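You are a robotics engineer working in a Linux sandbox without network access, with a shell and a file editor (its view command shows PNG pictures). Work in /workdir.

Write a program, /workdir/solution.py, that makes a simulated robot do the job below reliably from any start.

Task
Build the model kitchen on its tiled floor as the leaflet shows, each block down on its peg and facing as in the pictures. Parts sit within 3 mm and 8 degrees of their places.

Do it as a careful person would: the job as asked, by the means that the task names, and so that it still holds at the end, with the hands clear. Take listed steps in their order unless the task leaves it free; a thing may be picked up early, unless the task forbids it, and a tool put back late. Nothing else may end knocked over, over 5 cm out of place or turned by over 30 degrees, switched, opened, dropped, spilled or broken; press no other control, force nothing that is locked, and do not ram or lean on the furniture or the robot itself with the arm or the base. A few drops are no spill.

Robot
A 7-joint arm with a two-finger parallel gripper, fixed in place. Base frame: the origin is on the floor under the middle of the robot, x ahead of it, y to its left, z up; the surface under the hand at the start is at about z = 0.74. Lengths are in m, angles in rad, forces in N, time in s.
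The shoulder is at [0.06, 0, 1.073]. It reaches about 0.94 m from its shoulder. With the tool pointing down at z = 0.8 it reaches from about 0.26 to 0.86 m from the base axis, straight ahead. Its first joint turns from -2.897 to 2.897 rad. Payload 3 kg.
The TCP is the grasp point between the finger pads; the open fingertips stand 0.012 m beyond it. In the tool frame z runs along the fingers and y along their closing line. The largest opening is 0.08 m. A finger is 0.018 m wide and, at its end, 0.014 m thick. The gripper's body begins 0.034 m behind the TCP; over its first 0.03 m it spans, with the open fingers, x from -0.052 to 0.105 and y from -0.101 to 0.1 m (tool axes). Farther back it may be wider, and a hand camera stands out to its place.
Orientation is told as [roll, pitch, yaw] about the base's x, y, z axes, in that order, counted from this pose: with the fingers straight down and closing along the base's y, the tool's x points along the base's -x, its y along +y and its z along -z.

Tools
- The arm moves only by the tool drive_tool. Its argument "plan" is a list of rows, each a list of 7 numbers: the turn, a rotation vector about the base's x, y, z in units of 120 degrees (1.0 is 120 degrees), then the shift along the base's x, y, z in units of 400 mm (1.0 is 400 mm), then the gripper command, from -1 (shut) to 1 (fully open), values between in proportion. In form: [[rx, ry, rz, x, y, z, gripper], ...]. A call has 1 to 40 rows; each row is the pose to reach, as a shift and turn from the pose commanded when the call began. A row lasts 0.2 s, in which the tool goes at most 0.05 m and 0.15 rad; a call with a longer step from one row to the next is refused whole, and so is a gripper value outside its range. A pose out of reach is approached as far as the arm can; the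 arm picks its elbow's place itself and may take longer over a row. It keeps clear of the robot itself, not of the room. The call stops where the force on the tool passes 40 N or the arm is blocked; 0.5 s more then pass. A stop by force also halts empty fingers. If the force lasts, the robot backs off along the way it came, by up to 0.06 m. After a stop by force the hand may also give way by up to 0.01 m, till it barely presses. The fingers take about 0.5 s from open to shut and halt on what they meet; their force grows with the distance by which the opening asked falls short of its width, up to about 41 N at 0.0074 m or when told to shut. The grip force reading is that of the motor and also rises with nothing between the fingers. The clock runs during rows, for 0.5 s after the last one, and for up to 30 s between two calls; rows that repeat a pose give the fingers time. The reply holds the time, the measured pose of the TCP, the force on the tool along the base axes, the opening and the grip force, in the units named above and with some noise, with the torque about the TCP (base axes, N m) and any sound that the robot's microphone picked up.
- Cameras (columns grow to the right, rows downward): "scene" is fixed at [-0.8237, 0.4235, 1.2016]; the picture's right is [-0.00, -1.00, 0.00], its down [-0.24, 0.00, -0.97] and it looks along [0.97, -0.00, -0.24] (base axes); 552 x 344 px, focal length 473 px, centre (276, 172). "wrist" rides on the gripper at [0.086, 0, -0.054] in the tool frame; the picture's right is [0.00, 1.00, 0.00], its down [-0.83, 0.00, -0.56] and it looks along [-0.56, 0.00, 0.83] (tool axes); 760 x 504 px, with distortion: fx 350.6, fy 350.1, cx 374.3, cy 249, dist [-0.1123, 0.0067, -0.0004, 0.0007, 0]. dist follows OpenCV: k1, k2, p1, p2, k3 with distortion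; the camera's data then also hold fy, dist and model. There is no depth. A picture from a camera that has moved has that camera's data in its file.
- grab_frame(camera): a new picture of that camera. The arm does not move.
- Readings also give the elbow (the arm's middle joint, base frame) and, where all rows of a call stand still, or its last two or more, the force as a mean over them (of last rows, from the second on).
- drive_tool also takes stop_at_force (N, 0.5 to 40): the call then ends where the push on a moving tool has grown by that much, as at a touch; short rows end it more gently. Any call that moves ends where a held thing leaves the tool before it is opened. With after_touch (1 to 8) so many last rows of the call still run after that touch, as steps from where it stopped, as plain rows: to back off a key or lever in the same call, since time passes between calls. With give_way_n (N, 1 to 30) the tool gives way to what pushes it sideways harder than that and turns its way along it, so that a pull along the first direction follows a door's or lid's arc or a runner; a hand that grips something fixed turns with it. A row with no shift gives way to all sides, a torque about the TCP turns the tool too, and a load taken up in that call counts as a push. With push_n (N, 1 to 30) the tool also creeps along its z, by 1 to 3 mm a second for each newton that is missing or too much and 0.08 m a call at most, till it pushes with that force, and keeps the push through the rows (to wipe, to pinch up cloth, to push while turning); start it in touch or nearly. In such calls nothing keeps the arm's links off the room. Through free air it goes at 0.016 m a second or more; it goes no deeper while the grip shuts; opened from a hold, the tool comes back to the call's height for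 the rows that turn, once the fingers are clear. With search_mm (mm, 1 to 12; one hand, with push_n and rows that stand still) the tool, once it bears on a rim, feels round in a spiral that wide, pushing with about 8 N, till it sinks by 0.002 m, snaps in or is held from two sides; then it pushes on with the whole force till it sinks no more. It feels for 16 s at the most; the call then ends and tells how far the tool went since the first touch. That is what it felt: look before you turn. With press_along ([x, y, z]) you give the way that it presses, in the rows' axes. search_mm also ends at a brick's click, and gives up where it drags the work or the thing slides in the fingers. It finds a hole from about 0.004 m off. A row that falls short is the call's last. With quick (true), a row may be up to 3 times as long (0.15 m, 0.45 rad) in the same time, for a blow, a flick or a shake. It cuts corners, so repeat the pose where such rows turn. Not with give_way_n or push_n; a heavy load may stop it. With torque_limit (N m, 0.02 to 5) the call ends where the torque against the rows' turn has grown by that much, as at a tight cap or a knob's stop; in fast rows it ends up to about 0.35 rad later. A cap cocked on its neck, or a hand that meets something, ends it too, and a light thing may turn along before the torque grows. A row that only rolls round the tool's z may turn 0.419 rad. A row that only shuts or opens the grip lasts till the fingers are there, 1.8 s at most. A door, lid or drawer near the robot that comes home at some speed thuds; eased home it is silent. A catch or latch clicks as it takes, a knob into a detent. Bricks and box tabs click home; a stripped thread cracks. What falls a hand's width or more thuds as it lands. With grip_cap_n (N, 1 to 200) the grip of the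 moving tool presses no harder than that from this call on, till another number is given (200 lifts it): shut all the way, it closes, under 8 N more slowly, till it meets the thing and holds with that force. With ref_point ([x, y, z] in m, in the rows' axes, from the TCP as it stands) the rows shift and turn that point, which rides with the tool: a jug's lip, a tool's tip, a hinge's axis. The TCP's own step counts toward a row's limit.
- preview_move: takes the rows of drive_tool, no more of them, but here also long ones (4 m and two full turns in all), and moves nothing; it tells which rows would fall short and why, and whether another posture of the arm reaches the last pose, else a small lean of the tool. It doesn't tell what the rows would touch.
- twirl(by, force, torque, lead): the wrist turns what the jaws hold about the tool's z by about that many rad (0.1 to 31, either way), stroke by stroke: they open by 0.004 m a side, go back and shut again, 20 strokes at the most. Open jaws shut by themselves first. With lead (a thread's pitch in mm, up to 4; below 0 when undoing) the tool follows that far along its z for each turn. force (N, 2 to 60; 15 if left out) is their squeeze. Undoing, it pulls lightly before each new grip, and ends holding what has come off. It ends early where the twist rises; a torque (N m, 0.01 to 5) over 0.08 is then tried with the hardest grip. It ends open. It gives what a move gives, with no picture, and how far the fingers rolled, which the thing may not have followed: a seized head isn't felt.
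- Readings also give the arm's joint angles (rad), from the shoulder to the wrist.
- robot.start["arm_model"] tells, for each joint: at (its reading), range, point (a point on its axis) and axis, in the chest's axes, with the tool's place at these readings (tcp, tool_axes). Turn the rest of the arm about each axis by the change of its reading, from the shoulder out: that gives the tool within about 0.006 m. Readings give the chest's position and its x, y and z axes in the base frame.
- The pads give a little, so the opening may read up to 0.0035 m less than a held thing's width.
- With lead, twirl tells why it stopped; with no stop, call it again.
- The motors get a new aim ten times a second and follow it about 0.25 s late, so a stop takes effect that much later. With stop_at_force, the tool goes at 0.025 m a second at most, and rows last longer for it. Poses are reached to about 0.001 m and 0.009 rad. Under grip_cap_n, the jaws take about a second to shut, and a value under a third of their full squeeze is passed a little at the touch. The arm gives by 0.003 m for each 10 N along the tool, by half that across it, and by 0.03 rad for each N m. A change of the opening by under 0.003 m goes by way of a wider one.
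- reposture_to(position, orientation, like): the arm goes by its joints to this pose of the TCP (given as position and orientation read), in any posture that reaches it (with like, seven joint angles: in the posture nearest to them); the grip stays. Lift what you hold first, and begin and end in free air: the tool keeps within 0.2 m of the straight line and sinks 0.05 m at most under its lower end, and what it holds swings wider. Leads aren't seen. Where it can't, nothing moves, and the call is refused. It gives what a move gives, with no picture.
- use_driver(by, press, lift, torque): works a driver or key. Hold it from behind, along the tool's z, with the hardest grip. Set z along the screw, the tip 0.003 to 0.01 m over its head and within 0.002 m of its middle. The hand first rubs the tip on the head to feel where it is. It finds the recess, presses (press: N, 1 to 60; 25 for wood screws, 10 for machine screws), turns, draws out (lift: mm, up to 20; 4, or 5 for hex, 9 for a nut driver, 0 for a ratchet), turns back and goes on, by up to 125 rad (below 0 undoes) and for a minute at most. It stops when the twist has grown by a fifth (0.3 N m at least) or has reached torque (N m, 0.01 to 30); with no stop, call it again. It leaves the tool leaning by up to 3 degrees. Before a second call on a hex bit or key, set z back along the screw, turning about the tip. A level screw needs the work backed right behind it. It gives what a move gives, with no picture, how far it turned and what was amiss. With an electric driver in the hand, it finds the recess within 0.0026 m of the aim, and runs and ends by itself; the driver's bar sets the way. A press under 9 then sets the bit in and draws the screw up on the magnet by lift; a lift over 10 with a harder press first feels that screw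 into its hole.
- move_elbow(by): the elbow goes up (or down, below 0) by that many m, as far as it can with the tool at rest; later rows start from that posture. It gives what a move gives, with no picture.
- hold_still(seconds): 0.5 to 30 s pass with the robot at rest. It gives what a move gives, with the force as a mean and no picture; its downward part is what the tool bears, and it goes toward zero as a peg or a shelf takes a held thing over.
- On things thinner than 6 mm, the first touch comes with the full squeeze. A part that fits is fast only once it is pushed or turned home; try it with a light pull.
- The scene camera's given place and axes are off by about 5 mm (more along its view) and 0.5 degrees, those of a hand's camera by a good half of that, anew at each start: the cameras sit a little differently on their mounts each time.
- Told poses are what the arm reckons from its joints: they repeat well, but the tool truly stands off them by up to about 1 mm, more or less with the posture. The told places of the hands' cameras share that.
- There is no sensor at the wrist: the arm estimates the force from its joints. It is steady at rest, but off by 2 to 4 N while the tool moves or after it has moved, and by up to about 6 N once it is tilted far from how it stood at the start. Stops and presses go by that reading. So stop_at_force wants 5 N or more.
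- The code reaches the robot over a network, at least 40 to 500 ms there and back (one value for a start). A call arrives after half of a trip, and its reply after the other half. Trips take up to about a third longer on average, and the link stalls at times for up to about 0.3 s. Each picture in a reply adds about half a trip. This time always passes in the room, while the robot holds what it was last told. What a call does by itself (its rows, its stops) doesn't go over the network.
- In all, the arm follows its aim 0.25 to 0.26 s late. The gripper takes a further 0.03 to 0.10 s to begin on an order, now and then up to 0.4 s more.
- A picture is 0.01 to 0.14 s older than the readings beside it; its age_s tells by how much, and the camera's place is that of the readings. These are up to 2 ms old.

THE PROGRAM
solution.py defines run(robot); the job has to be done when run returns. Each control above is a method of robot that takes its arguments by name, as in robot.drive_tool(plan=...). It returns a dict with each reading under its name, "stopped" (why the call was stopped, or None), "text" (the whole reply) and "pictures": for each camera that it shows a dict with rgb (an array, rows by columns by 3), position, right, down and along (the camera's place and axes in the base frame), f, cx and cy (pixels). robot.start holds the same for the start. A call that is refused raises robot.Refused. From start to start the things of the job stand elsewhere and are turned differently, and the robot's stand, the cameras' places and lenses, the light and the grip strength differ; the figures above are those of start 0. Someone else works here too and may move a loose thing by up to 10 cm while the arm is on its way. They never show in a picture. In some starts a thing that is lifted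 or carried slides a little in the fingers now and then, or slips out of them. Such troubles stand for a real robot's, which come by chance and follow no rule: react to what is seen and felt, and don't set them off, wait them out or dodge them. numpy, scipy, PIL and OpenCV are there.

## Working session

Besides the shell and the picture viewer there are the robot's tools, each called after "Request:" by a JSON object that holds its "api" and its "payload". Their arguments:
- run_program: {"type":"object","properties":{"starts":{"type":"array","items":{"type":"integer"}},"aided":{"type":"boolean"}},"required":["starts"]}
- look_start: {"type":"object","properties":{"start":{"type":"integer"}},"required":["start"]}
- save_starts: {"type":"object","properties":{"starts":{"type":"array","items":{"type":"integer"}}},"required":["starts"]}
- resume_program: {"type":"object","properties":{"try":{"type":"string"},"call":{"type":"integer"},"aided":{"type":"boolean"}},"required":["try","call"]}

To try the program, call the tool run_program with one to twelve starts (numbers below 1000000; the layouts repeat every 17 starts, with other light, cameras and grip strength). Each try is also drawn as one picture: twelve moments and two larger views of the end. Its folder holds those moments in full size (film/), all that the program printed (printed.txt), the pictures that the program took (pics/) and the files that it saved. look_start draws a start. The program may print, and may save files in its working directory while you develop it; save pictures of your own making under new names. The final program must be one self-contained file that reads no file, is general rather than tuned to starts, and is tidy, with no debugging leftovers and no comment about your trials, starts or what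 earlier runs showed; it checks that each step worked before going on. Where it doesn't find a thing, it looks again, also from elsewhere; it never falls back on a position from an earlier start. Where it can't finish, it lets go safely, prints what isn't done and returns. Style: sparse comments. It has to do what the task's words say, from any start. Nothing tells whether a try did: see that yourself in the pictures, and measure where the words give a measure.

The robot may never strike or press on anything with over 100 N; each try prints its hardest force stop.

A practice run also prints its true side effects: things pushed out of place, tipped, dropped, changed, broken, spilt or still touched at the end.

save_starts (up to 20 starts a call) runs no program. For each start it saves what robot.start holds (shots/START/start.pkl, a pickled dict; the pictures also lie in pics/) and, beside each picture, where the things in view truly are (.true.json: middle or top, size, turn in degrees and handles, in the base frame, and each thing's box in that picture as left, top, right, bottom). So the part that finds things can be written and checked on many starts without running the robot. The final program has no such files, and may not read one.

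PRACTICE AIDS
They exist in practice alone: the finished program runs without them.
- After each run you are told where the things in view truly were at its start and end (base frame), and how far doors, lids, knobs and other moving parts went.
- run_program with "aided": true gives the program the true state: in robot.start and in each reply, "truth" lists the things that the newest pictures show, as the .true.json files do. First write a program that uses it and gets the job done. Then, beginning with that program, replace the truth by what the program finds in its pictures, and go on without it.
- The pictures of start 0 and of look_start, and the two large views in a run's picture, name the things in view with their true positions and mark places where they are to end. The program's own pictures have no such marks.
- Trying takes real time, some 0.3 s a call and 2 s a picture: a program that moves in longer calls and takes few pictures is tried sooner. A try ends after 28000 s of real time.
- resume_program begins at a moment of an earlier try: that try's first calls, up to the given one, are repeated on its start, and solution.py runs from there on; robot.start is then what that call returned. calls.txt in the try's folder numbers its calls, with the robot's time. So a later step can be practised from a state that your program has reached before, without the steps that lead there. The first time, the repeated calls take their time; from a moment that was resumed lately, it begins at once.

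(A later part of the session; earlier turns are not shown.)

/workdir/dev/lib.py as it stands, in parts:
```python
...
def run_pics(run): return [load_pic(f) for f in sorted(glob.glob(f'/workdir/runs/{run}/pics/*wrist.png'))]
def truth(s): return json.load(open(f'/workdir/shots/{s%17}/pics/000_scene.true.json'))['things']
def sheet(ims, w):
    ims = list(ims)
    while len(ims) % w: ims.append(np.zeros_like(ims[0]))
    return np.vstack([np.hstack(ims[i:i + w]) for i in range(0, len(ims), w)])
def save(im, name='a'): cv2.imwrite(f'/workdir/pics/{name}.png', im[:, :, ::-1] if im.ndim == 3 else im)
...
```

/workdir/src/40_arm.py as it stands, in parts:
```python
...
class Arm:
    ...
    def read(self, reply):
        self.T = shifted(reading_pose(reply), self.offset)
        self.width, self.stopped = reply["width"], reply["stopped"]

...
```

```bash
cd /workdir; cat src/00_head.py src/10_parts.py src/20_view.py
```

```text
"""Builds the model kitchen of the leaflet on its tiled floor."""
import functools
import itertools
import math

import cv2
import numpy as np
from scipy import ndimage
from scipy.spatial.transform import Rotation

cv2.setNumThreads(1)

MM = 0.001
UP = np.array([0.0, 0.0, 1.0])
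CORNERS = np.array(list(itertools.product((-1.0, 1.0), repeat=3)))


# ---------------------------------------------------------------- geometry

def unit(v):
    return v / np.maximum(np.linalg.norm(v, axis=-1, keepdims=True), 1e-12)


def wrap(angle):
    return (angle + math.pi) % (2 * math.pi) - math.pi


def turn(w):
    return Rotation.from_rotvec(w).as_matrix()


def turn_z(angle):
    return turn(np.multiply.outer(angle, UP))


def turn_vector(R):
    return Rotation.from_matrix(R).as_rotvec()


def pose(R=np.eye(3), p=(0.0, 0.0, 0.0)):
    R, p = np.asarray(R), np.asarray(p)
    T = np.zeros(np.broadcast_shapes(R.shape[:-2], p.shape[:-1]) + (4, 4))
    T[..., :3, :3], T[..., :3, 3], T[..., 3, 3] = R, p, 1.0
    return T


def inverse(T):
    R = np.swapaxes(T[..., :3, :3], -1, -2)
    return pose(R, -(R @ T[..., :3, 3:])[..., 0])


def apply(T, points):
    return np.asarray(points) @ np.swapaxes(T[..., :3, :3], -1, -2) + (T[:3, 3] if T.ndim == 2 else T[..., None, :3, 3])


def shifted(T, by):
    return pose(T[..., :3, :3], T[..., :3, 3] + by)


def twisted(T, step, about):
    """T turned by step[3:] about a point and then shifted by step[:3]."""
    R = turn(step[..., 3:])
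    return pose(R, about + step[..., :3] - R @ about) @ T


def grid(*axes):
    return np.stack(np.meshgrid(*axes, indexing="ij"), -1)


def heading(T):
    return math.atan2(T[1, 0], T[0, 0])


def angle_between(A, B):
    return float(np.linalg.norm(turn_vector(A[:3, :3] @ B[:3, :3].T)))


class Boxes:
    """Oriented boxes: their poses (n, 4, 4) and half sizes (n, 3)."""

    def __init__(self, poses=(), halves=()):
        self.poses = np.reshape(poses, (-1, 4, 4))
        self.halves = np.reshape(halves, (-1, 3))

    @staticmethod
    def spanning(spans):
        spans = np.reshape(spans, (-1, 3, 2)) * MM
        return Boxes(pose(p=spans.mean(2)), np.abs(spans[..., 1] - spans[..., 0]) / 2)

    def __add__(self, other):
        return Boxes(np.concatenate([self.poses, other.poses]), np.concatenate([self.halves, other.halves]))

    def __len__(self):
        return len(self.halves)

    def __getitem__(self, index):
        return Boxes(self.poses[index], self.halves[index])

    def moved(self, T):
        return Boxes(T @ self.poses, self.halves)

    def grown(self, by):
        return Boxes(self.poses, self.halves + by)

    def corners(self):
        return apply(self.poses, CORNERS * self.halves[:, None]).reshape(-1, 3)

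    def local(self, points):
        return (points - self.poses[:, None, :3, 3]) @ self.poses[:, :3, :3]

    def contain(self, points):
        return (np.abs(self.local(points)) <= self.halves[:, None]).all(2).any(0)

    def hide(self, eye, points):
        """Which of the points lie behind or inside a box, as seen from the eye."""
        middle = points.mean(0)
        sight, to_box = middle - eye, self.poses[:, :3, 3] - eye
        along = np.clip(to_box @ sight / (sight @ sight), 0, 1)
        spread = np.linalg.norm(points - middle, axis=1).max()
        near = self[np.linalg.norm(to_box - along[:, None] * sight, axis=1) < spread + np.linalg.norm(self.halves, axis=1)]
        start = near.local(eye[None])
        step = 1 / (near.local(points) - start + 1e-12)
        centre, width = -start * step, np.abs(near.halves[:, None] * step)
        low, high = centre - width, centre + width
        enter = np.maximum(np.maximum(low[..., 0], low[..., 1]), low[..., 2])
        leave = np.minimum(np.minimum(high[..., 0], high[..., 1]), high[..., 2])
        return ((enter < leave) & (enter < 1) & (leave > 0)).any(0)

    def clearance(self, placements, others, cap=0.03):
        """For each placement of these boxes, a lower bound of their distance from the others."""
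        result = np.full(len(placements), cap)
        mine = placements[:, None] @ self.poses
        offset = others.local(mine[..., :3, 3].reshape(-1, 3))
        rough = np.linalg.norm(np.maximum(np.abs(offset) - others.halves[:, None], 0), axis=2)
        j, k = np.nonzero(rough < np.tile(np.linalg.norm(self.halves, axis=1), len(placements)) + cap)
        for s in range(0, len(j), 20000):
            jj, kk = j[s:s + 20000], k[s:s + 20000]
            R = np.swapaxes(others.poses[jj, :3, :3], 1, 2) @ mine.reshape(-1, 4, 4)[kk, :3, :3]
            t, a, b, A = offset[jj, kk], others.halves[jj], self.halves[kk % len(self)], np.abs(R)
            gap = np.maximum((np.abs(t) - a - (A @ b[..., None])[..., 0]).max(1),
                             (np.abs((t[:, None] @ R)[:, 0]) - b - (a[:, None] @ A)[:, 0]).max(1))
            u, v = [1, 2, 0], [2, 0, 1]
            cross = (np.abs(t[:, v, None] * R[:, u] - t[:, u, None] * R[:, v])
                     - a[:, u, None] * A[:, v] - a[:, v, None] * A[:, u]
                     - b[:, None, u] * A[:, :, v] - b[:, None, v] * A[:, :, u])
            sine = np.sqrt(np.maximum(1 - R * R, 1e-9))
            gap = np.maximum(gap, np.where(sine > 0.02, cross / sine, -1.0).max((1, 2)))
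            np.minimum.at(result, kk // len(self), gap)
        return result


def join(groups):
    return sum(groups, Boxes())


# ---------------------------------------------------------------- the kit and its leaflet (sizes in mm)

def block(width, depth, low, high, x=0.0, y=0.0):
    return x - width / 2, x + width / 2, y - depth / 2, y + depth / 2, low, high


def peg(level, x=0.0, y=0.0, width=14, depth=14):
    return block(width, depth, level, level + 5, x, y)


ROW, ISLAND_ROW, MIDDLE, ISLAND_MIDDLE = 62.0, -50.0, 20.5, -30.5
FLOOR_PEGS = [(x, ROW) for x in (-118.5, -77.5, -36.5, MIDDLE, 77.5, 118.5)] + [(ISLAND_MIDDLE + x, ISLAND_ROW) for x in (-51, 0, 51)]
FLOOR = Boxes.spanning([block(290, 190, -15, 0)] + [peg(0, x, y) for x, y in FLOOR_PEGS])
TILE_LINES = ([((x, -94, 0), (x, 94, 0), UP, True) for x in range(-120, 121, 40)]
              + [((-144, y, 0), (144, y, 0), UP, True) for y in range(-80, 81, 40)])
BENCH_HEIGHT, MAT_LEVEL, TABLE_LEVEL = 0.74, -0.015, -0.025
LEAFLET = Boxes.spanning(block(420, 3, 0, 300, y=1.5))


# ---------------------------------------------------------------- pictures

class View:
    """A picture with its camera. `mount` corrects the told place of the camera."""

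    def __init__(self, picture, mount=np.eye(4), blind=Boxes()):
        self.rgb = np.ascontiguousarray(picture["rgb"], dtype=np.uint8)
        axes = Rotation.from_matrix(np.array([picture["right"], picture["down"], picture["along"]]).T).as_matrix()
        self.told = pose(axes, picture["position"])
        self.T = self.told @ mount
        self.focal = np.array([picture["f"], picture.get("fy", picture["f"])])
        self.centre = np.array([picture["cx"], picture["cy"]])
        self.dist = np.array(picture.get("dist", np.zeros(5)), dtype=float)
        self.size = np.array(self.rgb.shape[1::-1])
        self.free = cv2.circle(np.zeros(self.rgb.shape[:2], np.uint8), self.centre.astype(int), int(1.17 * self.focal[0]), 1, -1)
        for box in blind.corners().reshape(-1, 8, 3):
            outline = self.project(apply(self.told, (box[:, None] + box).reshape(-1, 3) / 2))
            cv2.fillConvexPoly(self.free, cv2.convexHull(np.clip(outline, -3000, 3000).astype(np.int32)), 0)

    @property
    def eye(self):
        return self.T[:3, 3]

    def project(self, points):
        q = (points - self.eye) @ self.T[:3, :3]
        depth = np.maximum(q[..., 2], 1e-4)
        x, y = np.clip(q[..., 0] / depth, -4, 4), np.clip(q[..., 1] / depth, -4, 4)
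        k1, k2, p1, p2, k3 = self.dist
        r2 = np.minimum(x * x + y * y, 2.6)
        gain = 1 + r2 * (k1 + r2 * (k2 + r2 * k3)) + 2 * (p1 * y + p2 * x)
        return np.stack([x * gain + p2 * r2, y * gain + p1 * r2], -1) * self.focal + self.centre

    def slope(self, points):
        """How the pixel of each point changes as the point moves: (n, 2, 3)."""
        uv = self.project(points[:, None] + np.vstack([np.zeros(3), np.eye(3) * 1e-5]))
        return np.swapaxes(uv[:, 1:] - uv[:, :1], 1, 2) / 1e-5

    def rays(self, uv):
        K = np.array([[self.focal[0], 0, self.centre[0]], [0, self.focal[1], self.centre[1]], [0, 0, 1]])
        xy = cv2.undistortPointsIter(np.reshape(uv, (-1, 1, 2)).astype(float), K, self.dist, None, None, (3, 30, 1e-6))
        return np.column_stack([xy[:, 0], np.ones(len(xy))]) @ self.T[:3, :3].T

    def on_level(self, uv, z):
        rays = self.rays(uv)
        return self.eye + rays * ((z - self.eye[2]) / np.minimum(rays[:, 2], -1e-3))[:, None]

    def lookup(self, image, uv):
        """The image's values at the nearest pixels, and 0 outside of it."""
        u, v = (uv[..., 0] + 0.5).astype(np.int32), (uv[..., 1] + 0.5).astype(np.int32)
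        inside = (u >= 4) & (v >= 4) & (u < self.size[0] - 4) & (v < self.size[1] - 4)
        values = image[v * inside, u * inside]
        return values * inside.reshape(inside.shape + (1,) * (image.ndim - 2))

    def shows(self, uv):
        return self.lookup(self.free, uv) > 0

    def colours(self, uv):
        grid = np.reshape(uv, (len(uv), -1, 2)).astype(np.float32)
        values = cv2.remap(self.rgb, grid, None, cv2.INTER_LINEAR, borderMode=cv2.BORDER_REPLICATE)
        return values.reshape(uv.shape[:-1] + (3,)).astype(np.float32)

    def flattened(self, T, xs, ys):
        """The picture laid onto the plane z = 0 of a frame, and where it shows that plane."""
        uv = self.project(apply(T, grid(xs, ys, [0.0])[:, :, 0]))
        return self.colours(uv), self.shows(uv)

    def edge_map(self):
        """At half size, for six directions: how near each pixel is to an edge that runs that way."""
        image = cv2.GaussianBlur(self.rgb.astype(np.float32), (0, 0), 1.1)
        image = np.log(image + 30)
        dx, dy = cv2.Sobel(image, -1, 1, 0), cv2.Sobel(image, -1, 0, 1)
        xx, yy, xy = (dx * dx).sum(2), (dy * dy).sum(2), (dx * dy).sum(2)
        power, angle = xx + yy, 0.5 * np.arctan2(2 * xy, xx - yy)
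        crest = cv2.Canny(*(np.int16(1000 * np.sqrt(power) * f(angle)) for f in (np.cos, np.sin)), 60, 110, L2gradient=True)
        strength = 255 * power / (power + 0.035) * (crest > 0) * self.free
        layers = []
        for k in range(6):
            layer = np.uint8(strength * (np.abs(np.sin(angle - k * math.pi / 6)) > 0.92))
            for radius in range(7):
                shape = cv2.getStructuringElement(cv2.MORPH_CROSS if radius % 2 else cv2.MORPH_RECT, (3, 3))
                layer = np.maximum(layer, cv2.subtract(cv2.dilate(layer, shape), 30))
            layers.append(np.where(self.free, np.maximum(layer, 1), 0)[::2, ::2])
        return np.pad(np.array(layers), ((0, 0), (1, 1), (1, 1)))

    def find_edges(self, points, tangents, thin, reach):
        """Searches across each model edge for an edge (or a thin dark line) in the picture.

        Returns the offsets in pixels, their strengths and how the offsets change as the points move."""
        uv, slope = self.project(points), self.slope(points)
        along = unit((slope @ tangents[..., None])[..., 0])
        across = along[:, ::-1] * (-1, 1)
        steps = np.arange(-math.ceil(reach) - 3, math.ceil(reach) + 4)
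        strip = (uv[:, None, None] + steps[:, None, None] * across[:, None, None]
                 + np.array([-2.0, 0.0, 2.0])[:, None] * along[:, None, None])
        profile = self.colours(strip).sum(2) / 3
        level = profile[:, 2:-2].sum(2) / 3
        contrast = np.linalg.norm(profile[:, 3:-1] - profile[:, 1:-3], axis=2)
        dip = np.maximum((profile[:, 4:] + profile[:, :-4]).sum(2) / 3 - 2 * level, 0)
        contrast = np.where(thin[:, None], dip, contrast)
        left, middle, right = contrast[:, :-2], contrast[:, 1:-1], contrast[:, 2:]
        offset = steps[3:-3] + np.clip(0.5 * (right - left) / np.maximum(2 * middle - left - right, 1e-6), -0.5, 0.5)
        ratio = (middle / (level[:, 1:-1] + 40) / 0.09) ** 2
        strength = ratio / (1 + ratio) * (middle >= left) * (middle >= right) * (np.abs(offset) <= reach)
        best = np.argmax(strength * ratio ** 0.1 * np.exp(-(offset / reach) ** 2), axis=1)
        rows = np.arange(len(best))
        return offset[rows, best], strength[rows, best], (across[:, None] @ slope)[:, 0]


class Outline:
    """Sample points along the edges of a shape, with the faces that meet there."""

    def __init__(self, boxes, spacing, lines=(), counts=None):
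        segments = []
        for T, half in zip(boxes.poses, boxes.halves):
            for a in range(3):
                for s, t in itertools.product((-1, 1), repeat=2):
                    n1, n2 = s * T[:3, (a + 1) % 3], t * T[:3, (a + 2) % 3]
                    middle = T[:3, 3] + n1 * half[(a + 1) % 3] + n2 * half[(a + 2) % 3]
                    if half[a] > 3.1 * MM:
                        segments.append((middle, T[:3, a] * half[a], n1, n2, False))
        for start, end, normal, thin in lines:
            start, end = np.array(start) * MM, np.array(end) * MM
            segments.append(((start + end) / 2, (end - start) / 2, normal, normal, thin))
        self.counts = counts or [max(2, round(2 * np.linalg.norm(s[1]) / spacing)) for s in segments]
        rows = [(middle + half * (1 - min(0.3, MM / np.linalg.norm(half))) * ((2 * k + 1) / n - 1), unit(half), n1, n2, thin, i)
                for i, ((middle, half, n1, n2, thin), n) in enumerate(zip(segments, self.counts)) for k in range(n)]
        self.points, self.tangents, self.n1, self.n2, self.thin, self.edge = (np.array(column) for column in zip(*rows))
        self.solid = boxes.grown(-0.3 * MM)

    def visible(self, view, T, others=Boxes()):
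        """Indices of the samples in sight, and which of those lie on the silhouette."""
        eye = apply(inverse(T), view.eye)
        sight = unit(eye - self.points)
        a, b = (sight * self.n1).sum(1), (sight * self.n2).sum(1)
        front, back = np.maximum(a, b), np.minimum(a, b)
        sliver = (back > 0) & (back < 0.1)
        index = np.flatnonzero((front > 0.1) & ~sliver & view.shows(view.project(apply(T, self.points))))
        if len(index):
            index = index[~(self.solid + others.moved(inverse(T))).hide(eye, self.points[index] + sight[index] * 0.6 * MM)]
        return index, back[index] < 0


def edge_rows(outline, T, view, index, reach, about):
    """Weighted linear equations for a small motion of T that brings its edges onto the picture's."""
    points = apply(T, outline.points[index])
    offset, strength, slope = view.find_edges(points, outline.tangents[index] @ T[:3, :3].T, outline.thin[index], reach)
    return np.hstack([slope, np.cross(points - about, slope)]), offset, strength


def robust_step(J, offset, strength, scale, stiffness, pull):
    """Solves J step = offset, outliers aside, against springs that pull the step towards `pull`."""
    step = np.zeros(J.shape[1])
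    for spread in (2.0, 1.3, 1.0, 1.0):
        weighted = J.T * (strength / (1 + ((offset - J @ step) / (scale * spread)) ** 2) ** 2)
        step = np.linalg.solve(weighted @ J + np.diag(stiffness), weighted @ offset + stiffness * pull)
    return step


LOOSE = np.array([0.02, 0.02, 0.02, 0.4, 0.4, 0.4])


def fit(outline, T, views, others=Boxes(), reaches=(6, 4, 3, 2), play=LOOSE):
    """Refines a pose on the edges in the views; `play` is how far each coordinate is expected to be off."""
    about = apply(T, outline.points.mean(0))
    total = np.zeros(6)
    for reach in reaches:
        seen = [(view, outline.visible(view, T, others)[0]) for view in views]
        rows = [edge_rows(outline, T, view, index, reach, about + total[:3]) for view, index in seen if len(index)]
        if not rows:
            break
        J, offset, strength = (np.concatenate(column) for column in zip(*rows))
        step = robust_step(J, offset, strength, 0.4 * reach, (0.5 * reach / play) ** 2, -total)
        T = twisted(T, step, about + total[:3])
        total += step
    return T


def agreement(outline, T, views, others=Boxes(), reach=1.5):
    """The share of the edges in sight that the pictures bear out, and how much of them is in sight."""
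    found = expected = 0.0
    for view in views:
        index, silhouette = outline.visible(view, T, others)
        if len(index):
            _, offset, strength = edge_rows(outline, T, view, index, reach + 0.5, T[:3, 3])
            weight = np.where(silhouette, 1.0, 0.5)
            found += weight @ (strength * np.exp(-0.5 * (offset / reach) ** 2))
            expected += weight.sum()
    return found / (expected + 1.0), expected


BOX_EDGES = np.array([(i, j) for i, j in itertools.combinations(range(8), 2) if np.abs(CORNERS[i] - CORNERS[j]).sum() == 2])
EDGE_MIDDLES = CORNERS[BOX_EDGES].mean(1)


def rough_score(half, poses, views):
    """For many poses of a box: how much of its edges lies near edges in the pictures."""
    if len(poses) > 3000:
        return np.concatenate([rough_score(half, poses[i:i + 3000], views) for i in range(0, len(poses), 3000)])
    points = apply(poses, np.vstack([CORNERS, EDGE_MIDDLES]) * half)
    found, expected = np.zeros(len(poses)), np.full(len(poses), 30.0)
    for view in views:
        eye = ((view.eye - poses[:, None, :3, 3]) @ poses[:, :3, :3]).astype(np.float32)
        faces = ((eye * np.float32(EDGE_MIDDLES) > half) @ np.ones(3, np.float32))
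        uv = np.float32(view.project(points) / 2 + 1.5)
        first, middle, last = uv[:, BOX_EDGES[:, 0]], uv[:, 8:], uv[:, BOX_EDGES[:, 1]]
        du, dv = np.moveaxis(last - first, -1, 0)
        weight = np.minimum(np.hypot(du, dv), 45) * np.float32([0, 1, 0.5])[faces.astype(int)]
        layer = np.rint(np.arctan2(dv, du) * (6 / math.pi) + 12).astype(np.int32) % 6
        _, rows, columns = view.edge_map.shape
        for at in (0.75 * first + 0.25 * middle, 0.25 * first + 0.75 * middle, 0.25 * last + 0.75 * middle, 0.75 * last + 0.25 * middle):
            u, v = np.clip(at[..., 0], 0, columns - 1).astype(np.int32), np.clip(at[..., 1], 0, rows - 1).astype(np.int32)
            near = view.edge_map.take((layer * rows + v) * columns + u)
            found += (weight * near).sum(1) / 255
            expected += (weight * (near > 0)).sum(1)
    return found / expected


def climb(half, poses, views, spread, rounds=7, tries=40):
    """Moves each pose of a box to where its rough score is higher, by random steps that shrink."""
    random = np.random.default_rng(0)
    for k in range(rounds):
        steps = random.normal(size=(len(poses), tries, 6)) * spread * 0.76 ** k * (random.random((len(poses), tries, 6)) < 0.6)
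        steps[:, 0] = 0
        pivots = apply(poses, random.uniform(-1, 1, (tries, 3)) * half)
        R = turn(steps[..., 3:].reshape(-1, 3)).reshape(len(poses), tries, 3, 3)
        moved = pose(R, pivots + steps[..., :3] - (R @ pivots[..., None])[..., 0]) @ poses[:, None]
        scores = rough_score(half, moved.reshape(-1, 4, 4), views).reshape(len(poses), tries)
        poses = moved[np.arange(len(poses)), scores.argmax(1)]
    return poses, scores.max(1)
```

```bash
cd /workdir; cat src/25_bench.py src/35_chain.py
```

```text
# ---------------------------------------------------------------- the bench

FLOOR_OUTLINE = Outline(FLOOR, 0.005, TILE_LINES)


def tint(rgb):
    """Red and blue against green, as logarithms, and the logarithm of green."""
    r, g, b = np.moveaxis(np.log(np.asarray(rgb, np.float32) + 6), -1, 0)
    return np.stack([r - g, b - g, g], -1)


def find_floor(view, level):
    """The pose of the tiled floor, from the pattern of its orange pegs, and how clearly its faintest pegs show."""
    cell = 0.003
    axis = np.arange(-0.45, 0.45, cell)
    frame = pose(p=view.on_level(view.centre, level + 0.005)[0])
    colours, seen = view.flattened(frame, axis, axis)
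    warmth = tint(colours) @ np.float32([1, -1, 0])
    spots = np.clip(cv2.GaussianBlur(warmth, (0, 0), 1.3) - ndimage.maximum_filter(
        cv2.GaussianBlur(warmth, (0, 0), 1.0), footprint=np.abs(np.hypot(*np.mgrid[-7:8, -7:8]) - 6.3) < 0.5), 0, 0.25)
    spots = np.pad(cv2.dilate(spots * seen, np.ones((3, 3))) + cv2.GaussianBlur(spots * seen, (0, 0), 1.2), 50)
    pegs, n, best = np.column_stack([FLOOR_PEGS, np.zeros(9)]) * MM, len(axis), (-1, None, None)
    for yaw in np.radians(np.arange(0, 360, 2)):
        values = np.array([spots[i:i + n, j:j + n] for i, j, _ in np.rint(pegs @ turn_z(yaw).T / cell).astype(int) + 50])
        i, j = np.unravel_index(values.sum(0).argmax(), (n, n))
        if values[:, i, j].sum() > best[0]:
            best = values[:, i, j].sum(), np.sort(values[:, i, j])[1], frame @ pose(turn_z(yaw), (axis[i], axis[j], -0.005))
    return best[2], best[1]


def calibrate(views, floor, level_known):
    """Finds the camera's error on its mount together with the floor's pose; the views are corrected."""
    mount, total = inverse(views[0].told) @ views[0].T, np.zeros(12)
    play = np.r_[0.02, 0.02, 1e-5 if level_known else 0.01, 1e-4, 1e-4, 0.1, np.full(3, 0.005), np.full(3, 0.008)]
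    for reach in (10, 7, 5, 3, 2, 2):
        rows = []
        for view in views:
            index = FLOOR_OUTLINE.visible(view, floor)[0]
            J, offset, strength = edge_rows(FLOOR_OUTLINE, floor, view, index, reach, floor[:3, 3])
            about_eye = J[:, 3:] + np.cross(floor[:3, 3] - view.eye, J[:, :3])
            rows.append((np.hstack([J, -J[:, :3] @ view.T[:3, :3], -about_eye @ view.T[:3, :3]]), offset, strength))
        step = robust_step(*(np.concatenate(column) for column in zip(*rows)), 0.4 * reach, (3 / play) ** 2, -total)
        floor, mount, total = twisted(floor, step[:6], floor[:3, 3]), mount @ pose(turn(step[9:]), step[6:9]), total + step
        for view in views:
            view.T = view.told @ mount
    return floor, mount


def is_green(rgb):
    t = tint(rgb)
    return (t[..., 0] < -0.22) & (t[..., 1] < -0.1) & (t[..., 1] > t[..., 0] - 0.25)


def find_mat(views, floor, shoulder):
    """The mat as a box; its x runs along the bench and its y away from the robot."""
    axis = np.arange(-0.7, 0.7, 0.004)
    frame = shifted(floor, UP * MAT_LEVEL)
    green = seen = 0
    for view in views:
        colours, shown = view.flattened(frame, axis, axis)
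        green, seen = green + (is_green(colours) & shown), seen + shown
    cells = grid(axis, axis)
    mask = ndimage.binary_opening(green > 0.3 * np.maximum(seen, 1), iterations=2)
    labels = ndimage.label(mask | (np.abs(cells) < FLOOR.halves[0, :2] + 0.03).all(2))[0]
    centre, size, angle = cv2.minAreaRect(cells[mask & (labels == labels[len(axis) // 2, len(axis) // 2])].astype(np.float32))
    T = frame @ pose(turn_z(math.radians(angle + 90 * (size[1] > size[0]))), (*centre, 0))
    if T[:3, 1] @ (T[:3, 3] - shoulder) < 0:
        T = T @ pose(turn_z(math.pi))
    return Boxes(shifted(T, -0.005 * UP), (max(size) / 2, min(size) / 2, 0.005))


def find_leaflet(views, mat):
    """The leaflet, which leans back behind the mat, as a box; and how well the pictures bear it out."""
    places = grid(np.arange(-0.3, 0.3, 0.006), np.arange(0.1, 0.32, 0.005), [0.002]).reshape(-1, 3)
    poses = mat.poses[0] @ pose(turn([-math.pi / 6, 0, 0]), places) @ LEAFLET.poses[0]
    best = np.argsort(-rough_score(LEAFLET.halves[0], poses, views))[:8]
    poses, scores = climb(LEAFLET.halves[0], poses[best], views, np.array([0.004, 0.004, 0.002, 0.015, 0.015, 0.015]))
    return Boxes(poses[scores.argmax()], LEAFLET.halves), scores.max()


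# ---------------------------------------------------------------- the arm

TOOL_DOWN = np.diag([-1.0, 1.0, -1.0])
WIDEST = 0.08
TIP = 0.0123
BODY = Boxes.spanning([(-23, 23, -101, 101, -62, -34), (-32, 32, -104, 104, -108, -62), (-52, -23, -17, 17, -81, -43),
                       (30, 75, -6, 6, -97, -68), (73, 110, -14, 14, -83, -46), (-45, 45, -86, 104, -146, -108),
                       (-48, 48, -48, 48, -290, -146)])


def fingers(opening):
    w = opening / 2 / MM
    return Boxes.spanning([(-x, x, s * (w + a), s * (w + b), z0, z1) for s in (-1, 1) for x, a, b, z0, z1 in
                           ((9, 0, 14.5, -6, TIP / MM), (10, 4, 21, -14, -5), (11, 9, 27, -34, -14))])


def hand(opening):
    return BODY + fingers(opening)


def reading_pose(reply):
    return pose(Rotation.from_euler("xyz", reply["orientation"]).as_matrix() @ TOOL_DOWN, reply["position"])


class Chain:
    """The arm's kinematics, for many poses at once."""

    def __init__(self, start):
        model, chest = start["arm_model"], pose(np.transpose(start["chest axes"]), start["chest position"])
        self.at, self.range = np.array(model["at"]), np.array(model["range"])
        self.range[3, 0] = 0.66
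        self.points, self.axes = apply(chest, model["point"]), np.array(model["axis"]) @ chest[:3, :3].T
        self.tool = reading_pose(start)
        self.shoulder = self.points[1]

    def forward(self, q):
        R, p, points, axes = np.eye(3), np.zeros((len(q), 3)), [], []
        for point, axis, angle in zip(self.points, self.axes, (q - self.at).T):
            points.append(p + R @ point)
            axes.append(np.broadcast_to(R @ axis, p.shape))
            K = np.cross(np.eye(3), axis)
            R = R @ (np.eye(3) + np.sin(angle)[:, None, None] * K + (1 - np.cos(angle))[:, None, None] * (K @ K))
            p = points[-1] - R @ point
        return pose(R, p) @ self.tool, np.stack(points, 1), np.stack(axes, 1)

    def bearing(self, T):
        offset = T[..., :3, 3] - self.shoulder
        return np.arctan2(offset[..., 1], offset[..., 0])

    def split(self, T):
        """An orientation as a turn about the vertical, within the wrist's range, and a lean after it."""
        z = T[..., :3, 2]
        lean = unit(np.cross(-UP, z)) * np.arccos(np.clip(-z[..., 2:], -1, 1))
        upright = turn(-lean) @ T[..., :3, :3] @ TOOL_DOWN
        middle = self.bearing(T) - self.range[6].mean()
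        return middle + wrap(np.arctan2(upright[..., 1, 0], upright[..., 0, 0]) - middle), lean

    def solve(self, T):
        """For each pose: how far the joints stay from their ends (below 0: out of reach), and the arm's points."""
        q = np.tile([0.0, 0.55, 0.0, 1.7, 0.0, 0.9, 0.0], (len(T), 1))
        q[:, 0] = self.bearing(T)
        q[:, 6] = q[:, 0] - self.split(T)[0]
        ease = np.array([1.0, 1.0, 0.25, 1.0, 0.6, 1.0, 1.0])
        for i in range(16):
            now, points, axes = self.forward(q)
            error = np.hstack([T[:, :3, 3] - now[:, :3, 3], 0.3 * turn_vector(T[:, :3, :3] @ np.swapaxes(now[:, :3, :3], 1, 2))])
            J = np.concatenate([np.cross(axes, now[:, None, :3, 3] - points), 0.3 * axes], 2)
            pull = -q * np.array([0, 0, 0.5, 0, 0.2, 0, 0]) * (i < 12)
            gram = np.swapaxes(J, 1, 2) @ (J * ease[:, None]) + np.eye(6) * (2e-3 if i < 4 else 5e-5)
            rest = error - (pull[:, None] @ J)[:, 0]
            q = q + np.clip(pull + ease * (J @ np.linalg.solve(gram, rest[..., None]))[..., 0], -0.4, 0.4)
            q[:, 3] = np.maximum(q[:, 3], 0.55)
        slack = np.minimum(q - self.range[:, 0], self.range[:, 1] - q).min(1)
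        return np.where(np.linalg.norm(error, axis=1) < 0.002, slack, -1.0), points
```

```bash
cd /workdir; cat src/40_arm.py src/60_job.py; cat dev/lib.py dev/logger.py dev/e7.py
```

```text
def between(A, B, step, angle):
    """Poses from A (left out) straight to B."""
    shift, w = B[:3, 3] - A[:3, 3], turn_vector(B[:3, :3] @ A[:3, :3].T)
    n = max(1, math.ceil(max(np.linalg.norm(shift) / step, np.linalg.norm(w) / angle)))
    f = np.arange(1, n + 1)[:, None] / n
    return pose(turn(f * w) @ A[:3, :3], A[:3, 3] + f * shift)


def upper_hull(values):
    x = np.arange(len(values))
    for i, j in itertools.combinations(x, 2):
        values = np.where((x > i) & (x < j), np.maximum(values, np.interp(x, (i, j), values[[i, j]])), values)
    return values


class Arm:
    """Moves the tool in the frame in which the hand's camera is told, which differs a little from the readings'."""

    def __init__(self, robot):
        self.robot, self.chain = robot, Chain(robot.start)
        self.grip, self.offset, self.mount = WIDEST, np.zeros(3), np.eye(4)
        self.read(robot.start)
        self.camera = inverse(self.T) @ View(robot.start["pictures"]["wrist"]).told

    def read(self, reply):
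        self.T = shifted(reading_pose(reply), self.offset)
        self.width, self.stopped = reply["width"], reply["stopped"]

    def rows(self, poses):
        turns = turn_vector(poses[:, :3, :3] @ self.T[:3, :3].T) / math.radians(120)
        grip = np.full(len(poses), np.clip(2 * self.grip / WIDEST - 1, -1, 1))
        return np.column_stack([turns, (poses[:, :3, 3] - self.T[:3, 3]) / 0.4, grip]).tolist()

    def follow(self, path, step=0.04, **options):
        """Goes straight from pose to pose; False if the arm was stopped on the way or fell short."""
        path = [self.T] + list(path)
        todo = np.concatenate([between(A, B, step, min(0.12, 4 * step)) for A, B in zip(path, path[1:])])
        while len(todo):
            turned = np.linalg.norm(turn_vector(todo[:40, :3, :3] @ self.T[:3, :3].T), axis=1) > 2.8
            n = int(np.argmax(turned)) if turned.any() else len(turned)
            self.read(self.robot.drive_tool(plan=self.rows(todo[:n]), **options))
            short = np.linalg.norm(self.T[:3, 3] - todo[n - 1, :3, 3]) > 0.008 or angle_between(self.T, todo[n - 1]) > 0.028
            if self.stopped or short:
                return False
            todo = todo[n:]
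        return True

    def set_grip(self, opening, **options):
        self.grip = opening
        self.read(self.robot.drive_tool(plan=self.rows(self.T[None]), **options))

    def touch(self, by, force=6):
        """Moves slowly until the tool meets something; True if it did."""
        self.follow([shifted(self.T, by)], 0.004, stop_at_force=force)
        return bool(self.stopped)

    def look(self):
        blind = fingers(self.width).moved(inverse(self.camera))
        view = View(self.robot.grab_frame(camera="wrist")["pictures"]["wrist"], self.mount, blind)
        view.reading = shifted(self.T, -self.offset)
        return view

    def adopt(self, views, mount):
        """Takes over a calibration, and finds the offset of the readings from the same views."""
        A = np.vstack([np.hstack([view.reading[:3, :3], np.eye(3)[:, :2]]) for view in views])
        x = np.linalg.lstsq(A, np.concatenate([view.told[:3, 3] - view.reading[:3, 3] for view in views]), rcond=None)[0]
        R = Rotation.from_matrix([view.reading[:3, :3].T @ view.told[:3, :3] for view in views]).mean().as_matrix()
        self.T = shifted(self.T, np.r_[x[3:], 0] - self.offset)
        self.camera, self.offset, self.mount = pose(R, x[:3]), np.r_[x[3:], 0], mount

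    def aimed(self, eyes, targets, bearings):
        """Tool poses that put the camera at the eyes, with the targets in the middle of its picture."""
        along = unit(targets - eyes)
        right = np.stack([-np.sin(bearings), np.cos(bearings), 0 * bearings], -1)
        right = unit(right - along * (along * right).sum(-1, keepdims=True))
        return pose(np.stack([right, np.cross(along, right), along], -1), eyes) @ inverse(self.camera)

    def room(self, poses, obstacles):
        """For each pose: the joints' slack, and how far the wrist and forearm stay from the obstacles."""
        slack, points = self.chain.solve(poses)
        if not len(obstacles):
            return slack, np.ones(len(poses))
        spots = np.stack([points[:, 5] + f * (points[:, 3] - points[:, 5]) for f in (0, 0.25, 0.5)], 1)
        beyond = np.maximum(np.abs(obstacles.local(spots.reshape(-1, 3))) - obstacles.halves[:, None], 0)
        return slack, np.linalg.norm(beyond, axis=2).min(0).reshape(-1, 3).min(1) - 0.08

    def arc(self, A, B):
        """Poses from A to B, turning the way that the wrist allows."""
        (yaw0, lean0), (yaw1, lean1) = self.chain.split(A), self.chain.split(B)
        turning = abs(yaw1 - yaw0) + np.linalg.norm(lean1 - lean0)
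        f = np.linspace(0, 1, 2 + int(max(np.linalg.norm(B[:3, 3] - A[:3, 3]) / 0.03, turning / 0.115)))[:, None]
        R = turn(lean0 + f * (lean1 - lean0)) @ turn_z(yaw0 + f[:, 0] * (yaw1 - yaw0)) @ TOOL_DOWN
        return pose(R, A[:3, 3] + f * (B[:3, 3] - A[:3, 3]))

    def route(self, A, B, shape, obstacles, margin=0.014):
        """The lowest clear way from A to B for a shape that rides on the tool, or None."""
        line = self.arc(A, B)
        lifts = np.r_[0:0.06:0.01, 0.06:0.4:0.02]
        lifted = shifted(line[:, None], lifts[:, None] * UP)
        gaps = shape.clearance(lifted.reshape(-1, 4, 4), obstacles, margin).reshape(len(line), -1)
        near_end = np.linalg.norm(line[:, None, :3, 3] - line[[0, -1], :3, 3], axis=2) / 0.05
        near_end = near_end + np.linalg.norm(line[:, None, :2, 0] - line[[0, -1], :2, 0], axis=2) / 0.5
        wanted = np.minimum(margin, (gaps[[0, -1], 0] + near_end * margin).min(1))
        blocked = gaps < wanted[:, None] - 0.002
        heights = np.where(blocked, lifts + np.gradient(lifts), 0).max(1)
        heights = upper_hull(line[:, 2, 3] + ndimage.maximum_filter1d(heights, 3)) - line[:, 2, 3]
        for end in (0, -1):
            if gaps[end, lifts <= heights[end]].min() < min(gaps[end, 0], 0.003) - 0.002:
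                return None
        inward = unit((self.chain.shoulder - line[:, :3, 3]) * (1, 1, 0)) * np.sin(np.linspace(0, math.pi, len(line)))[:, None]
        for rise, pull in ((0, 0), (0.05, 0), (0.1, 0), (0.05, 0.06), (0.1, -0.06), (0.12, 0.12), (0.2, 0), (0.2, -0.12)):
            path = shifted(line, (heights + rise)[:, None] * UP + pull * inward)
            slack, gap = self.room(path, obstacles)
            clear = not pull or (shape.clearance(path, obstacles, margin) >= wanted - 0.002).all()
            if clear and slack.min() >= min(0.02, *slack[[0, -1]]) > -0.02 and gap.min() > min(0, *gap[[0, -1]]) - 0.005:
                return np.concatenate([path, B[None]])
        return None


# ---------------------------------------------------------------- the job

class Unfinished(Exception):
    pass


class Builder:
    def __init__(self, robot):
        self.arm = Arm(robot)
        self.fixtures = Boxes()

    def obstacles(self):
        return self.fixtures

    def go(self, target):
        path = self.arm.route(self.arm.T, target, hand(self.arm.grip), self.obstacles())
        return path is not None and self.arm.follow(path)

    def look_from(self, frame, eye, target, bearing):
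        """A picture from as near to the wanted place as the arm can get."""
        arm, eye, target = self.arm, apply(frame, eye), apply(frame, target)
        pull, swing = grid(np.arange(-0.06, 0.25, 0.02), np.arange(-1.2, 1.3, 0.3)).reshape(-1, 2).T
        eyes = eye + pull[:, None] * unit((arm.chain.shoulder - eye) * (1, 1, 0))
        poses = arm.aimed(eyes, target, heading(frame) + bearing + swing)
        slack, gap = arm.room(poses, self.obstacles())
        usable = (slack > 0.1) & (gap > 0) & (hand(arm.grip).clearance(poses, self.obstacles()) > 0.025)
        for i in np.argsort(np.abs(pull) + 0.06 * np.abs(swing)):
            if usable[i] and self.go(poses[i]):
                break
        return arm.look()

    def find_bench(self):
        arm = self.arm
        level, bearing = BENCH_HEIGHT - TABLE_LEVEL, arm.chain.bearing(arm.T)
        arm.follow([shifted(arm.T, UP * max(0, level + 0.34 - arm.T[2, 3]))])
        for swing in (0, 0.5, -0.5, 1.0, -1.0, 1.5, -1.5):
            frame = pose(turn_z(bearing + swing), (*arm.chain.shoulder[:2], level))
            floor, clarity = find_floor(self.look_from(frame, (0.40, 0, 0.42), (0.49, 0, 0), 0), level)
            if clarity > 0.15:
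                break
        else:
            raise Unfinished("the tiled floor was not found")
        facing = floor @ pose(turn_z(math.pi * (floor[:3, 1] @ (floor[:3, 3] - arm.chain.shoulder) < 0)))
        views = [self.look_from(facing, eye, (0, 0, 0), bearing) for eye, bearing in
                 (((0.17, 0, 0.27), math.pi), ((-0.17, 0, 0.27), 0), ((0, -0.05, 0.28), math.pi / 2), ((0, -0.16, 0.22), math.pi / 2))]
        self.floor, mount = calibrate(views, floor, False)
        arm.adopt(views, mount)
        self.mat = find_mat(views, self.floor, arm.chain.shoulder)
        self.bench = shifted(self.mat.poses[0], 0.005 * UP)
        views.append(self.look_from(self.bench, (0, 0.0, 0.3), (0, 0.29, 0.08), math.pi / 2))
        self.leaflet, score = find_leaflet(views[3:], self.mat)
        self.fixtures = self.leaflet + self.mat + FLOOR.moved(self.floor)
        print('leaflet', score)
        views.append(self.look_from(self.bench, (0, 0.08, 0.33), (0, 0.13, 0), math.pi / 2))
        for side in (-1, 1):
            for eye, target, swing in (((0.08, 0.02, 0.3), (0.3, 0.08), 1.3), ((0.22, 0.14, 0.35), (0.24, 0.18), 0),
                                       ((0.44, 0.14, 0.35), (0.45, 0.18), 0), ((0.6, 0.0, 0.33), (0.42, 0.06), -1.2),
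                                       ((0.44, -0.17, 0.33), (0.46, 0.0), 0), ((0.22, -0.19, 0.33), (0.24, -0.02), 0)):
                views.append(self.look_from(self.bench, np.multiply(eye, (side, 1, 1)), (side * target[0], target[1], 0), math.pi / 2 - side * swing))
        self.views = views
        arm.grip = 0.0
        spot = facing @ pose(turn_z(math.pi / 2) @ TOOL_DOWN, (0, 0.005, 0.035))
        self.go(shifted(spot, 0.15 * UP))
        arm.follow([spot], stop_at_force=None) if False else arm.follow([spot])
        print(arm.touch(-0.035 * UP, 5), arm.T[2, 3] - TIP, self.floor[2, 3], arm.offset, arm.camera[:3, 3], mount[:3, 3])
        arm.follow([shifted(spot, 0.15 * UP)])
import os
os.environ['OMP_NUM_THREADS']=os.environ['OPENBLAS_NUM_THREADS']='1'
import glob, json, pickle, sys, time
for _f in sorted(glob.glob('/workdir/src/*.py')):
    exec(compile(open(_f).read(), _f, 'exec'), globals())
np.set_printoptions(precision=4, suppress=True, linewidth=170)
def load_pic(png):
    d = json.load(open(png[:-4] + '.json')); d['rgb'] = cv2.imread(png)[:, :, ::-1].copy(); return d
def run_pics(run): return [load_pic(f) for f in sorted(glob.glob(f'/workdir/runs/{run}/pics/*wrist.png'))]
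def truth(s): return json.load(open(f'/workdir/shots/{s%17}/pics/000_scene.true.json'))['things']
def sheet(ims, w):
    ims = list(ims)
    while len(ims) % w: ims.append(np.zeros_like(ims[0]))
    return np.vstack([np.hstack(ims[i:i + w]) for i in range(0, len(ims), w)])
def save(im, name='a'): cv2.imwrite(f'/workdir/pics/{name}.png', im[:, :, ::-1] if im.ndim == 3 else im)
def rectify(view, T, xr, yr, res):
    U, V = np.meshgrid(np.arange(xr[0], xr[1], res), np.arange(yr[1], yr[0], -res))
    uv = view.project(apply(T, np.stack([U, V, 0 * U], -1))).astype(np.float32)
    return cv2.remap(view.rgb, uv, None, cv2.INTER_CUBIC)
def zoom(view, p, half, n=300, pts=None):
    c = view.project(np.array(p)); s = n / (2 * half * 350 / np.linalg.norm(p - view.eye))
    M = np.array([[-s, 0, n / 2 + s * c[0]], [0, -s, n / 2 + s * c[1]]])
    im = cv2.warpAffine(view.rgb, M, (n, n), flags=cv2.INTER_CUBIC)
    if pts is not None and len(pts):
        for q in view.project(pts) @ M[:, :2].T + M[:, 2]: cv2.circle(im, (int(q[0] + .5), int(q[1] + .5)), 1, (255, 0, 0), -1)
    return im
def mount_of(x): return pose(turn(x[:3]), x[3:6])

CAMERA = pose(Rotation.from_matrix([[0, -0.8265, -0.5629], [1, 0, 0], [0, -0.5629, 0.8265]]).as_matrix(), (0.0864, 0, -0.0545))
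def blind(w=.08): return fingers(w).moved(inverse(CAMERA))


class Logged:
    def __init__(self, robot):
        self._r, self._n, self._f = robot, 0, open('log.txt', 'w', buffering=1)
        self.start, self.Refused, self.truth = robot.start, robot.Refused, robot.start.get('truth')
    def note(self, *a): print('   #', *a, file=self._f)
    def __getattr__(self, name):
        def call(**k):
            import time
            r = getattr(self._r, name)(**k); self._n += 1; self.truth = r.get('truth', self.truth)
            o = {a: b for a, b in k.items() if a not in ('plan', 'camera')}
            if 'position' in r:
                extra = [l for l in r['text'].split('\n') if not l.startswith(('t:', 'position', 'orient', 'contact', 'ft_', 'width', 'grip_', 'joint', 'elbow', 'chest'))]
                print(self._n, f"t={r['t']} cpu={time.process_time():.0f}", len(k.get('plan', ())), o, r['position'], 'w', r['width'], 'F', r['contact_force'], 'q', [round(q, 1) for q in r['joint angles']], ' | '.join(extra)[:230], file=self._f)
            else: print(self._n, name, r['text'][:150] if name != 'grab_frame' else '', file=self._f)
            return r
        return call


def run(robot):
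    import pickle
    b = Builder(Logged(robot)); b.find_bench()
    pickle.dump(dict(floor=b.floor, mount=b.arm.mount, camera=b.arm.camera, offset=b.arm.offset, mat=b.mat.poses, math=b.mat.halves, leaflet=b.leaflet.poses, start={k: v for k, v in robot.start.items() if k != 'pictures'}), open('log.pkl', 'wb'))
```

```bash
cd /workdir; cat dev/geom.py; cat dev/crops.py; python3 -c "
exec(open('dev/lib.py').read())
P=run_pics('011_start17')
print(len(P))
save(sheet([P[i]['rgb'] for i in (6,8,9,10)],2))
for t in truth(0): print(t)
"
```

```text
import sys; sys.path.insert(0,'dev')
from lib import *
from scipy.optimize import least_squares
def B(w,d,z0,z1,x=0,y=0): return (x-w/2,x+w/2,y-d/2,y+d/2,z0,z1)
def measure(make,par,obs,spacing=.002,lines=lambda p:(),play=LOOSE,pw=.5,first=(8,5,3,2)):
    names=list(par); x=np.array([par[n] for n in names],float); x0=x.copy()
    O=lambda x,c=None: Outline(Boxes.spanning(make(dict(zip(names,x)))),spacing,lines(dict(zip(names,x))),c)
    o=O(x); counts=o.counts; Ts=[fit(o,T,[v],reaches=first,play=play) for v,T in obs]
    for reach in (4,3,2,2,2):
        o=O(x,counts); D=[(O(x+.01*e,counts).points-o.points)/.01 for e in np.eye(len(x))]
        Js=[];rs=[];ss=[]
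        for k,(v,_) in enumerate(obs):
            T=Ts[k]; idx,_s=o.visible(v,T)
            if not len(idx): continue
            J,r,s=edge_rows(o,T,v,idx,reach,T[:3,3])
            A=np.zeros((len(r),len(x)+6*len(obs))); A[:,len(x)+6*k:len(x)+6*k+6]=J
            for i,d in enumerate(D): A[:,i]=(J[:,:3]*(d[idx]@T[:3,:3].T)).sum(1)
            Js.append(A);rs.append(r);ss.append(s)
        st=np.r_[np.full(len(x),pw**2),np.tile((1/play)**2,len(obs))]
        step=robust_step(np.vstack(Js),np.concatenate(rs),np.concatenate(ss),.3*reach,st,np.r_[x0-x,np.zeros(6*len(obs))])
        x=x+step[:len(x)]; Ts=[twisted(T,step[len(x)+6*k:][:6],T[:3,3]) for k,T in enumerate(Ts)]
    o=O(x,counts)
    print(' '.join(f'{n}={v:.1f}' for n,v in zip(names,x)),'agree',np.round([agreement(o,T,[v])[0] for (v,_),T in zip(obs,Ts)],2))
    return o,Ts
if __name__=='__main__':
    log=pickle.load(open(glob.glob('runs/005*/log.pkl')[0],'rb'))
    m=mount_of(np.load('dev/x004.npy'))
    def obs(ids,z0,yaw=None,p=None):
        return [(View(log[i][4],m),pose(turn_z(log[i][2] if yaw is None else yaw),(*(log[i][1][:2] if p is None else p),z0))) for i in ids]
    pl=np.array([.003,.003,.003,.01,.01,.03])
    peg=lambda p,h:B(p['pw'],p['pd'],h,h+p['ph'],p['px'],p['py'])
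    P=dict(pw=14,pd=14,ph=4.5,px=0,py=0)
    ims=[]
    def show(o,Ts,ob,half,n=1):
        for (v,_),T in list(zip(ob,Ts))[:n]: ims.append(zoom(v,apply(T,o.points.mean(0)),half,300,apply(T,o.points[o.visible(v,T)[0]])))
    for name,ids,w,d,h,q in (('wide',range(4),72,40,52,P),('hob',range(4,8),72,40,10,dict(P,pw=30,pd=6,py=13)),('splash',range(8,12),72,14,34,dict(P,pw=30,pd=6)),('low',range(15,18),40,40,33,P),('oven',range(18,21),40,40,70,P),('coffee',range(21,24),40,40,70,P),('island',range(31,35),50,46,51,P),('hood',range(12,15),58,22,36,dict(P,pw=20,pd=16,ph=14,py=3))):
        print(name,end=': '); ob=obs(ids,.75)
        o,Ts=measure(lambda p:[B(w,p['d'],0,p['h']),peg(p,p['h'])],dict(d=d,h=h,**q),ob,play=pl); show(o,Ts,ob,.05)
    c=np.array([.366,.338,0]);F=turn_z(np.radians(-45))
    V=[View(p,m) for p in run_pics('004_start12')]
    ob=[(l[0],pose(F,c+F@[0,.159,.75])) for l in obs((41,42,43),.75)]+[(V[i],pose(F,c+F@[0,.159,.75])) for i in (12,14)]
    print('top',end=': ');o,Ts=measure(lambda p:[B(p['w'],p['d'],0,p['h']),B(14,14,p['h'],p['h']+4.5,p['sx'],p['sy']),B(p['tw'],p['tw'],p['h'],p['h']+p['th'],p['tx'],p['ty'])],dict(w=156,d=52,h=8,sx=-51,sy=5,tw=7,th=4,tx=47,ty=-15),ob,play=pl); show(o,Ts,ob,.09,3)
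    print([np.round(T[2,3],4) for T in Ts])
    ob=obs((35,36,37),.75,np.radians(0),(c+F@[.185,-.0475,0])[:2])
    print('scale',end=': ');o,Ts=measure(lambda p:[B(p['w'],p['w'],0,p['h'])],dict(w=24,h=9),ob,play=pl*[1,1,.3,1,1,9]); show(o,Ts,ob,.03,3)
    ob=obs((38,39,40),.74,np.radians(-45),(c+F@[.081,-.1285,0])[:2]); 
    for v,T in ob: ims.append(zoom(v,T[:3,3]+[0,0,.02],.03))
    save(sheet(ims,6))
    xs=[-120,-78.5,-37,20.5,78,120,-82.5,-31,20.5]
    lines=lambda p:[((x,-94,0),(x,94,0),UP,True) for x in range(-120,121,40)]+[((-144,y,0),(144,y,0),UP,True) for y in range(-80,81,40)]
    m0=mount_of(np.array([ 0.0024,  0.0036,  0.    , -0.0012,  0.0006,  0.0051]))
    for ob in ([(View(p,m0),pose(F,(.437,.3375,.765))) for p in run_pics('006_start0')[1:4]],[(V[i],pose(F,(.366,.338,.765))) for i in (12,13,14,15)]+[(View(log[i][4],m),pose(F,(.366,.338,.765))) for i in (0,36,38,40)]):
        measure(lambda p:[B(p['w'],p['d'],-p['h'],0)]+[B(p['pw'],p['pw'],0,p['ph'],p[f'x{i}'],p['y0'] if i<6 else p['y1']) for i in range(9)],dict(w=290,d=190,h=15,pw=14,ph=4.5,y0=63,y1=-50.5,**{f'x{i}':x for i,x in enumerate(xs)}),ob,.004,lines,pl)
import sys,glob; sys.path.insert(0,'dev')
from cam import *
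def crop(c,p,half,n=330):
    a=p-c.p;d=np.linalg.norm(a);a/=d
    r=np.cross(a,[0,0,1]);r/=np.linalg.norm(r);dn=np.cross(a,r)
    U,V=np.meshgrid(np.linspace(-half,half,n),np.linspace(-half,half,n))
    uv=c.proj(p+U[...,None]*r+V[...,None]*dn).astype(np.float32)
    return cv2.remap(c.rgb,uv[...,0],uv[...,1],cv2.INTER_CUBIC)
def sheet(ims,w):
    ims=list(ims)
    while len(ims)%w: ims.append(np.zeros_like(ims[0]))
    return np.vstack([np.hstack(ims[i:i+w]) for i in range(0,len(ims),w)])
if __name__=='__main__':
    log=pickle.load(open(glob.glob('runs/005*/log.pkl')[0],'rb'))
    ims=[]
    for i,(name,p,yw,a,pic,_) in enumerate(log):
        half={'tap':.025,'sca':.025,'top':.045,'tal':.08}.get(name[:3],.047)
        if name=='top': half=.09
        im=crop(Cam(pic),p,half,300).copy()
        cv2.putText(im,f'{i} {name[:12]} {(np.degrees(a-yw)+180)%360-180:.0f}',(3,14),0,.5,(255,255,0),1); ims.append(im)
    print(len(ims))
    cv2.imwrite('pics/a.png',sheet(ims[:24],6)[:,:,::-1]);cv2.imwrite('pics/b.png',sheet(ims[24:],6)[:,:,::-1])
20
{'name': 'model floor', 'centre': [0.437, 0.338, 0.76], 'size': [0.29, 0.19, 0.021], 'yaw': -45.0, 'tilt': 0, 'foot_top_z': [0.75, 0.771], 'box': [251, 197, 360, 242]}
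{'name': 'wide drawer block', 'centre': [0.128, 0.647, 0.779], 'size': [0.072, 0.04, 0.058], 'yaw': 165.0, 'tilt': 0, 'foot_top_z': [0.75, 0.808], 'box': [153, 240, 186, 277]}
{'name': 'hob worktop block', 'centre': [0.169, 0.429, 0.757], 'size': [0.072, 0.04, 0.016], 'yaw': -75.0, 'tilt': 15, 'foot_top_z': [0.74, 0.774], 'box': [253, 250, 288, 265]}
{'name': 'splashback block', 'centre': [0.413, 0.72, 0.76], 'size': [0.072, 0.014, 0.04], 'yaw': -111.0, 'tilt': 0, 'foot_top_z': [0.74, 0.78], 'box': [153, 213, 178, 229]}
{'name': 'cooker hood block', 'centre': [0.257, 0.742, 0.775], 'size': [0.058, 0.022, 0.05], 'yaw': -52.0, 'tilt': 0, 'foot_top_z': [0.75, 0.8], 'box': [128, 225, 155, 243]}
{'name': 'low drawer block', 'centre': [0.346, 0.228, 0.765], 'size': [0.04, 0.04, 0.039], 'yaw': -149.0, 'tilt': 18, 'foot_top_z': [0.74, 0.789], 'box': [335, 217, 358, 238]}
{'name': 'double oven block', 'centre': [0.334, 0.784, 0.778], 'size': [0.04, 0.04, 0.076], 'yaw': 89.0, 'tilt': 0, 'foot_top_z': [0.74, 0.816], 'box': [122, 210, 143, 241]}
{'name': 'top cupboard block', 'centre': [0.194, 0.725, 0.772], 'size': [0.04, 0.04, 0.044], 'yaw': -27.0, 'tilt': 0, 'foot_top_z': [0.75, 0.794], 'box': [129, 235, 155, 261]}
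{'name': 'tall larder block', 'centre': [0.639, 0.094, 0.823], 'size': [0.04, 0.04, 0.147], 'yaw': -76.0, 'tilt': 0, 'foot_top_z': [0.75, 0.897], 'box': [365, 153, 384, 200]}
{'name': 'low drawer block', 'centre': [0.24, 0.489, 0.769], 'size': [0.04, 0.04, 0.039], 'yaw': -178.0, 'tilt': 0, 'foot_top_z': [0.75, 0.789], 'box': [237, 232, 254, 251]}
{'name': 'coffee machine block', 'centre': [0.319, 0.506, 0.788], 'size': [0.04, 0.04, 0.076], 'yaw': 33.0, 'tilt': 0, 'foot_top_z': [0.75, 0.826], 'box': [230, 207, 251, 239]}
{'name': 'top cupboard block', 'centre': [0.442, 0.561, 0.772], 'size': [0.04, 0.04, 0.044], 'yaw': -171.0, 'tilt': 0, 'foot_top_z': [0.75, 0.794], 'box': [216, 203, 231, 223]}
{'name': 'tall larder block', 'centre': [0.713, 0.059, 0.823], 'size': [0.04, 0.04, 0.147], 'yaw': 73.0, 'tilt': 0, 'foot_top_z': [0.75, 0.897], 'box': [375, 148, 388, 194]}
{'name': 'tall fridge block', 'centre': [0.626, -0.019, 0.823], 'size': [0.04, 0.04, 0.147], 'yaw': -149.0, 'tilt': 0, 'foot_top_z': [0.75, 0.897], 'box': [400, 153, 422, 202]}
{'name': 'island unit block', 'centre': [0.762, -0.005, 0.774], 'size': [0.05, 0.046, 0.057], 'yaw': -45.0, 'tilt': 14, 'foot_top_z': [0.74, 0.807], 'box': [386, 173, 402, 191]}
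{'name': 'island unit block', 'centre': [0.866, 0.232, 0.773], 'size': [0.05, 0.046, 0.057], 'yaw': 122.0, 'tilt': 15, 'foot_top_z': [0.74, 0.807], 'box': [314, 166, 334, 183]}
```

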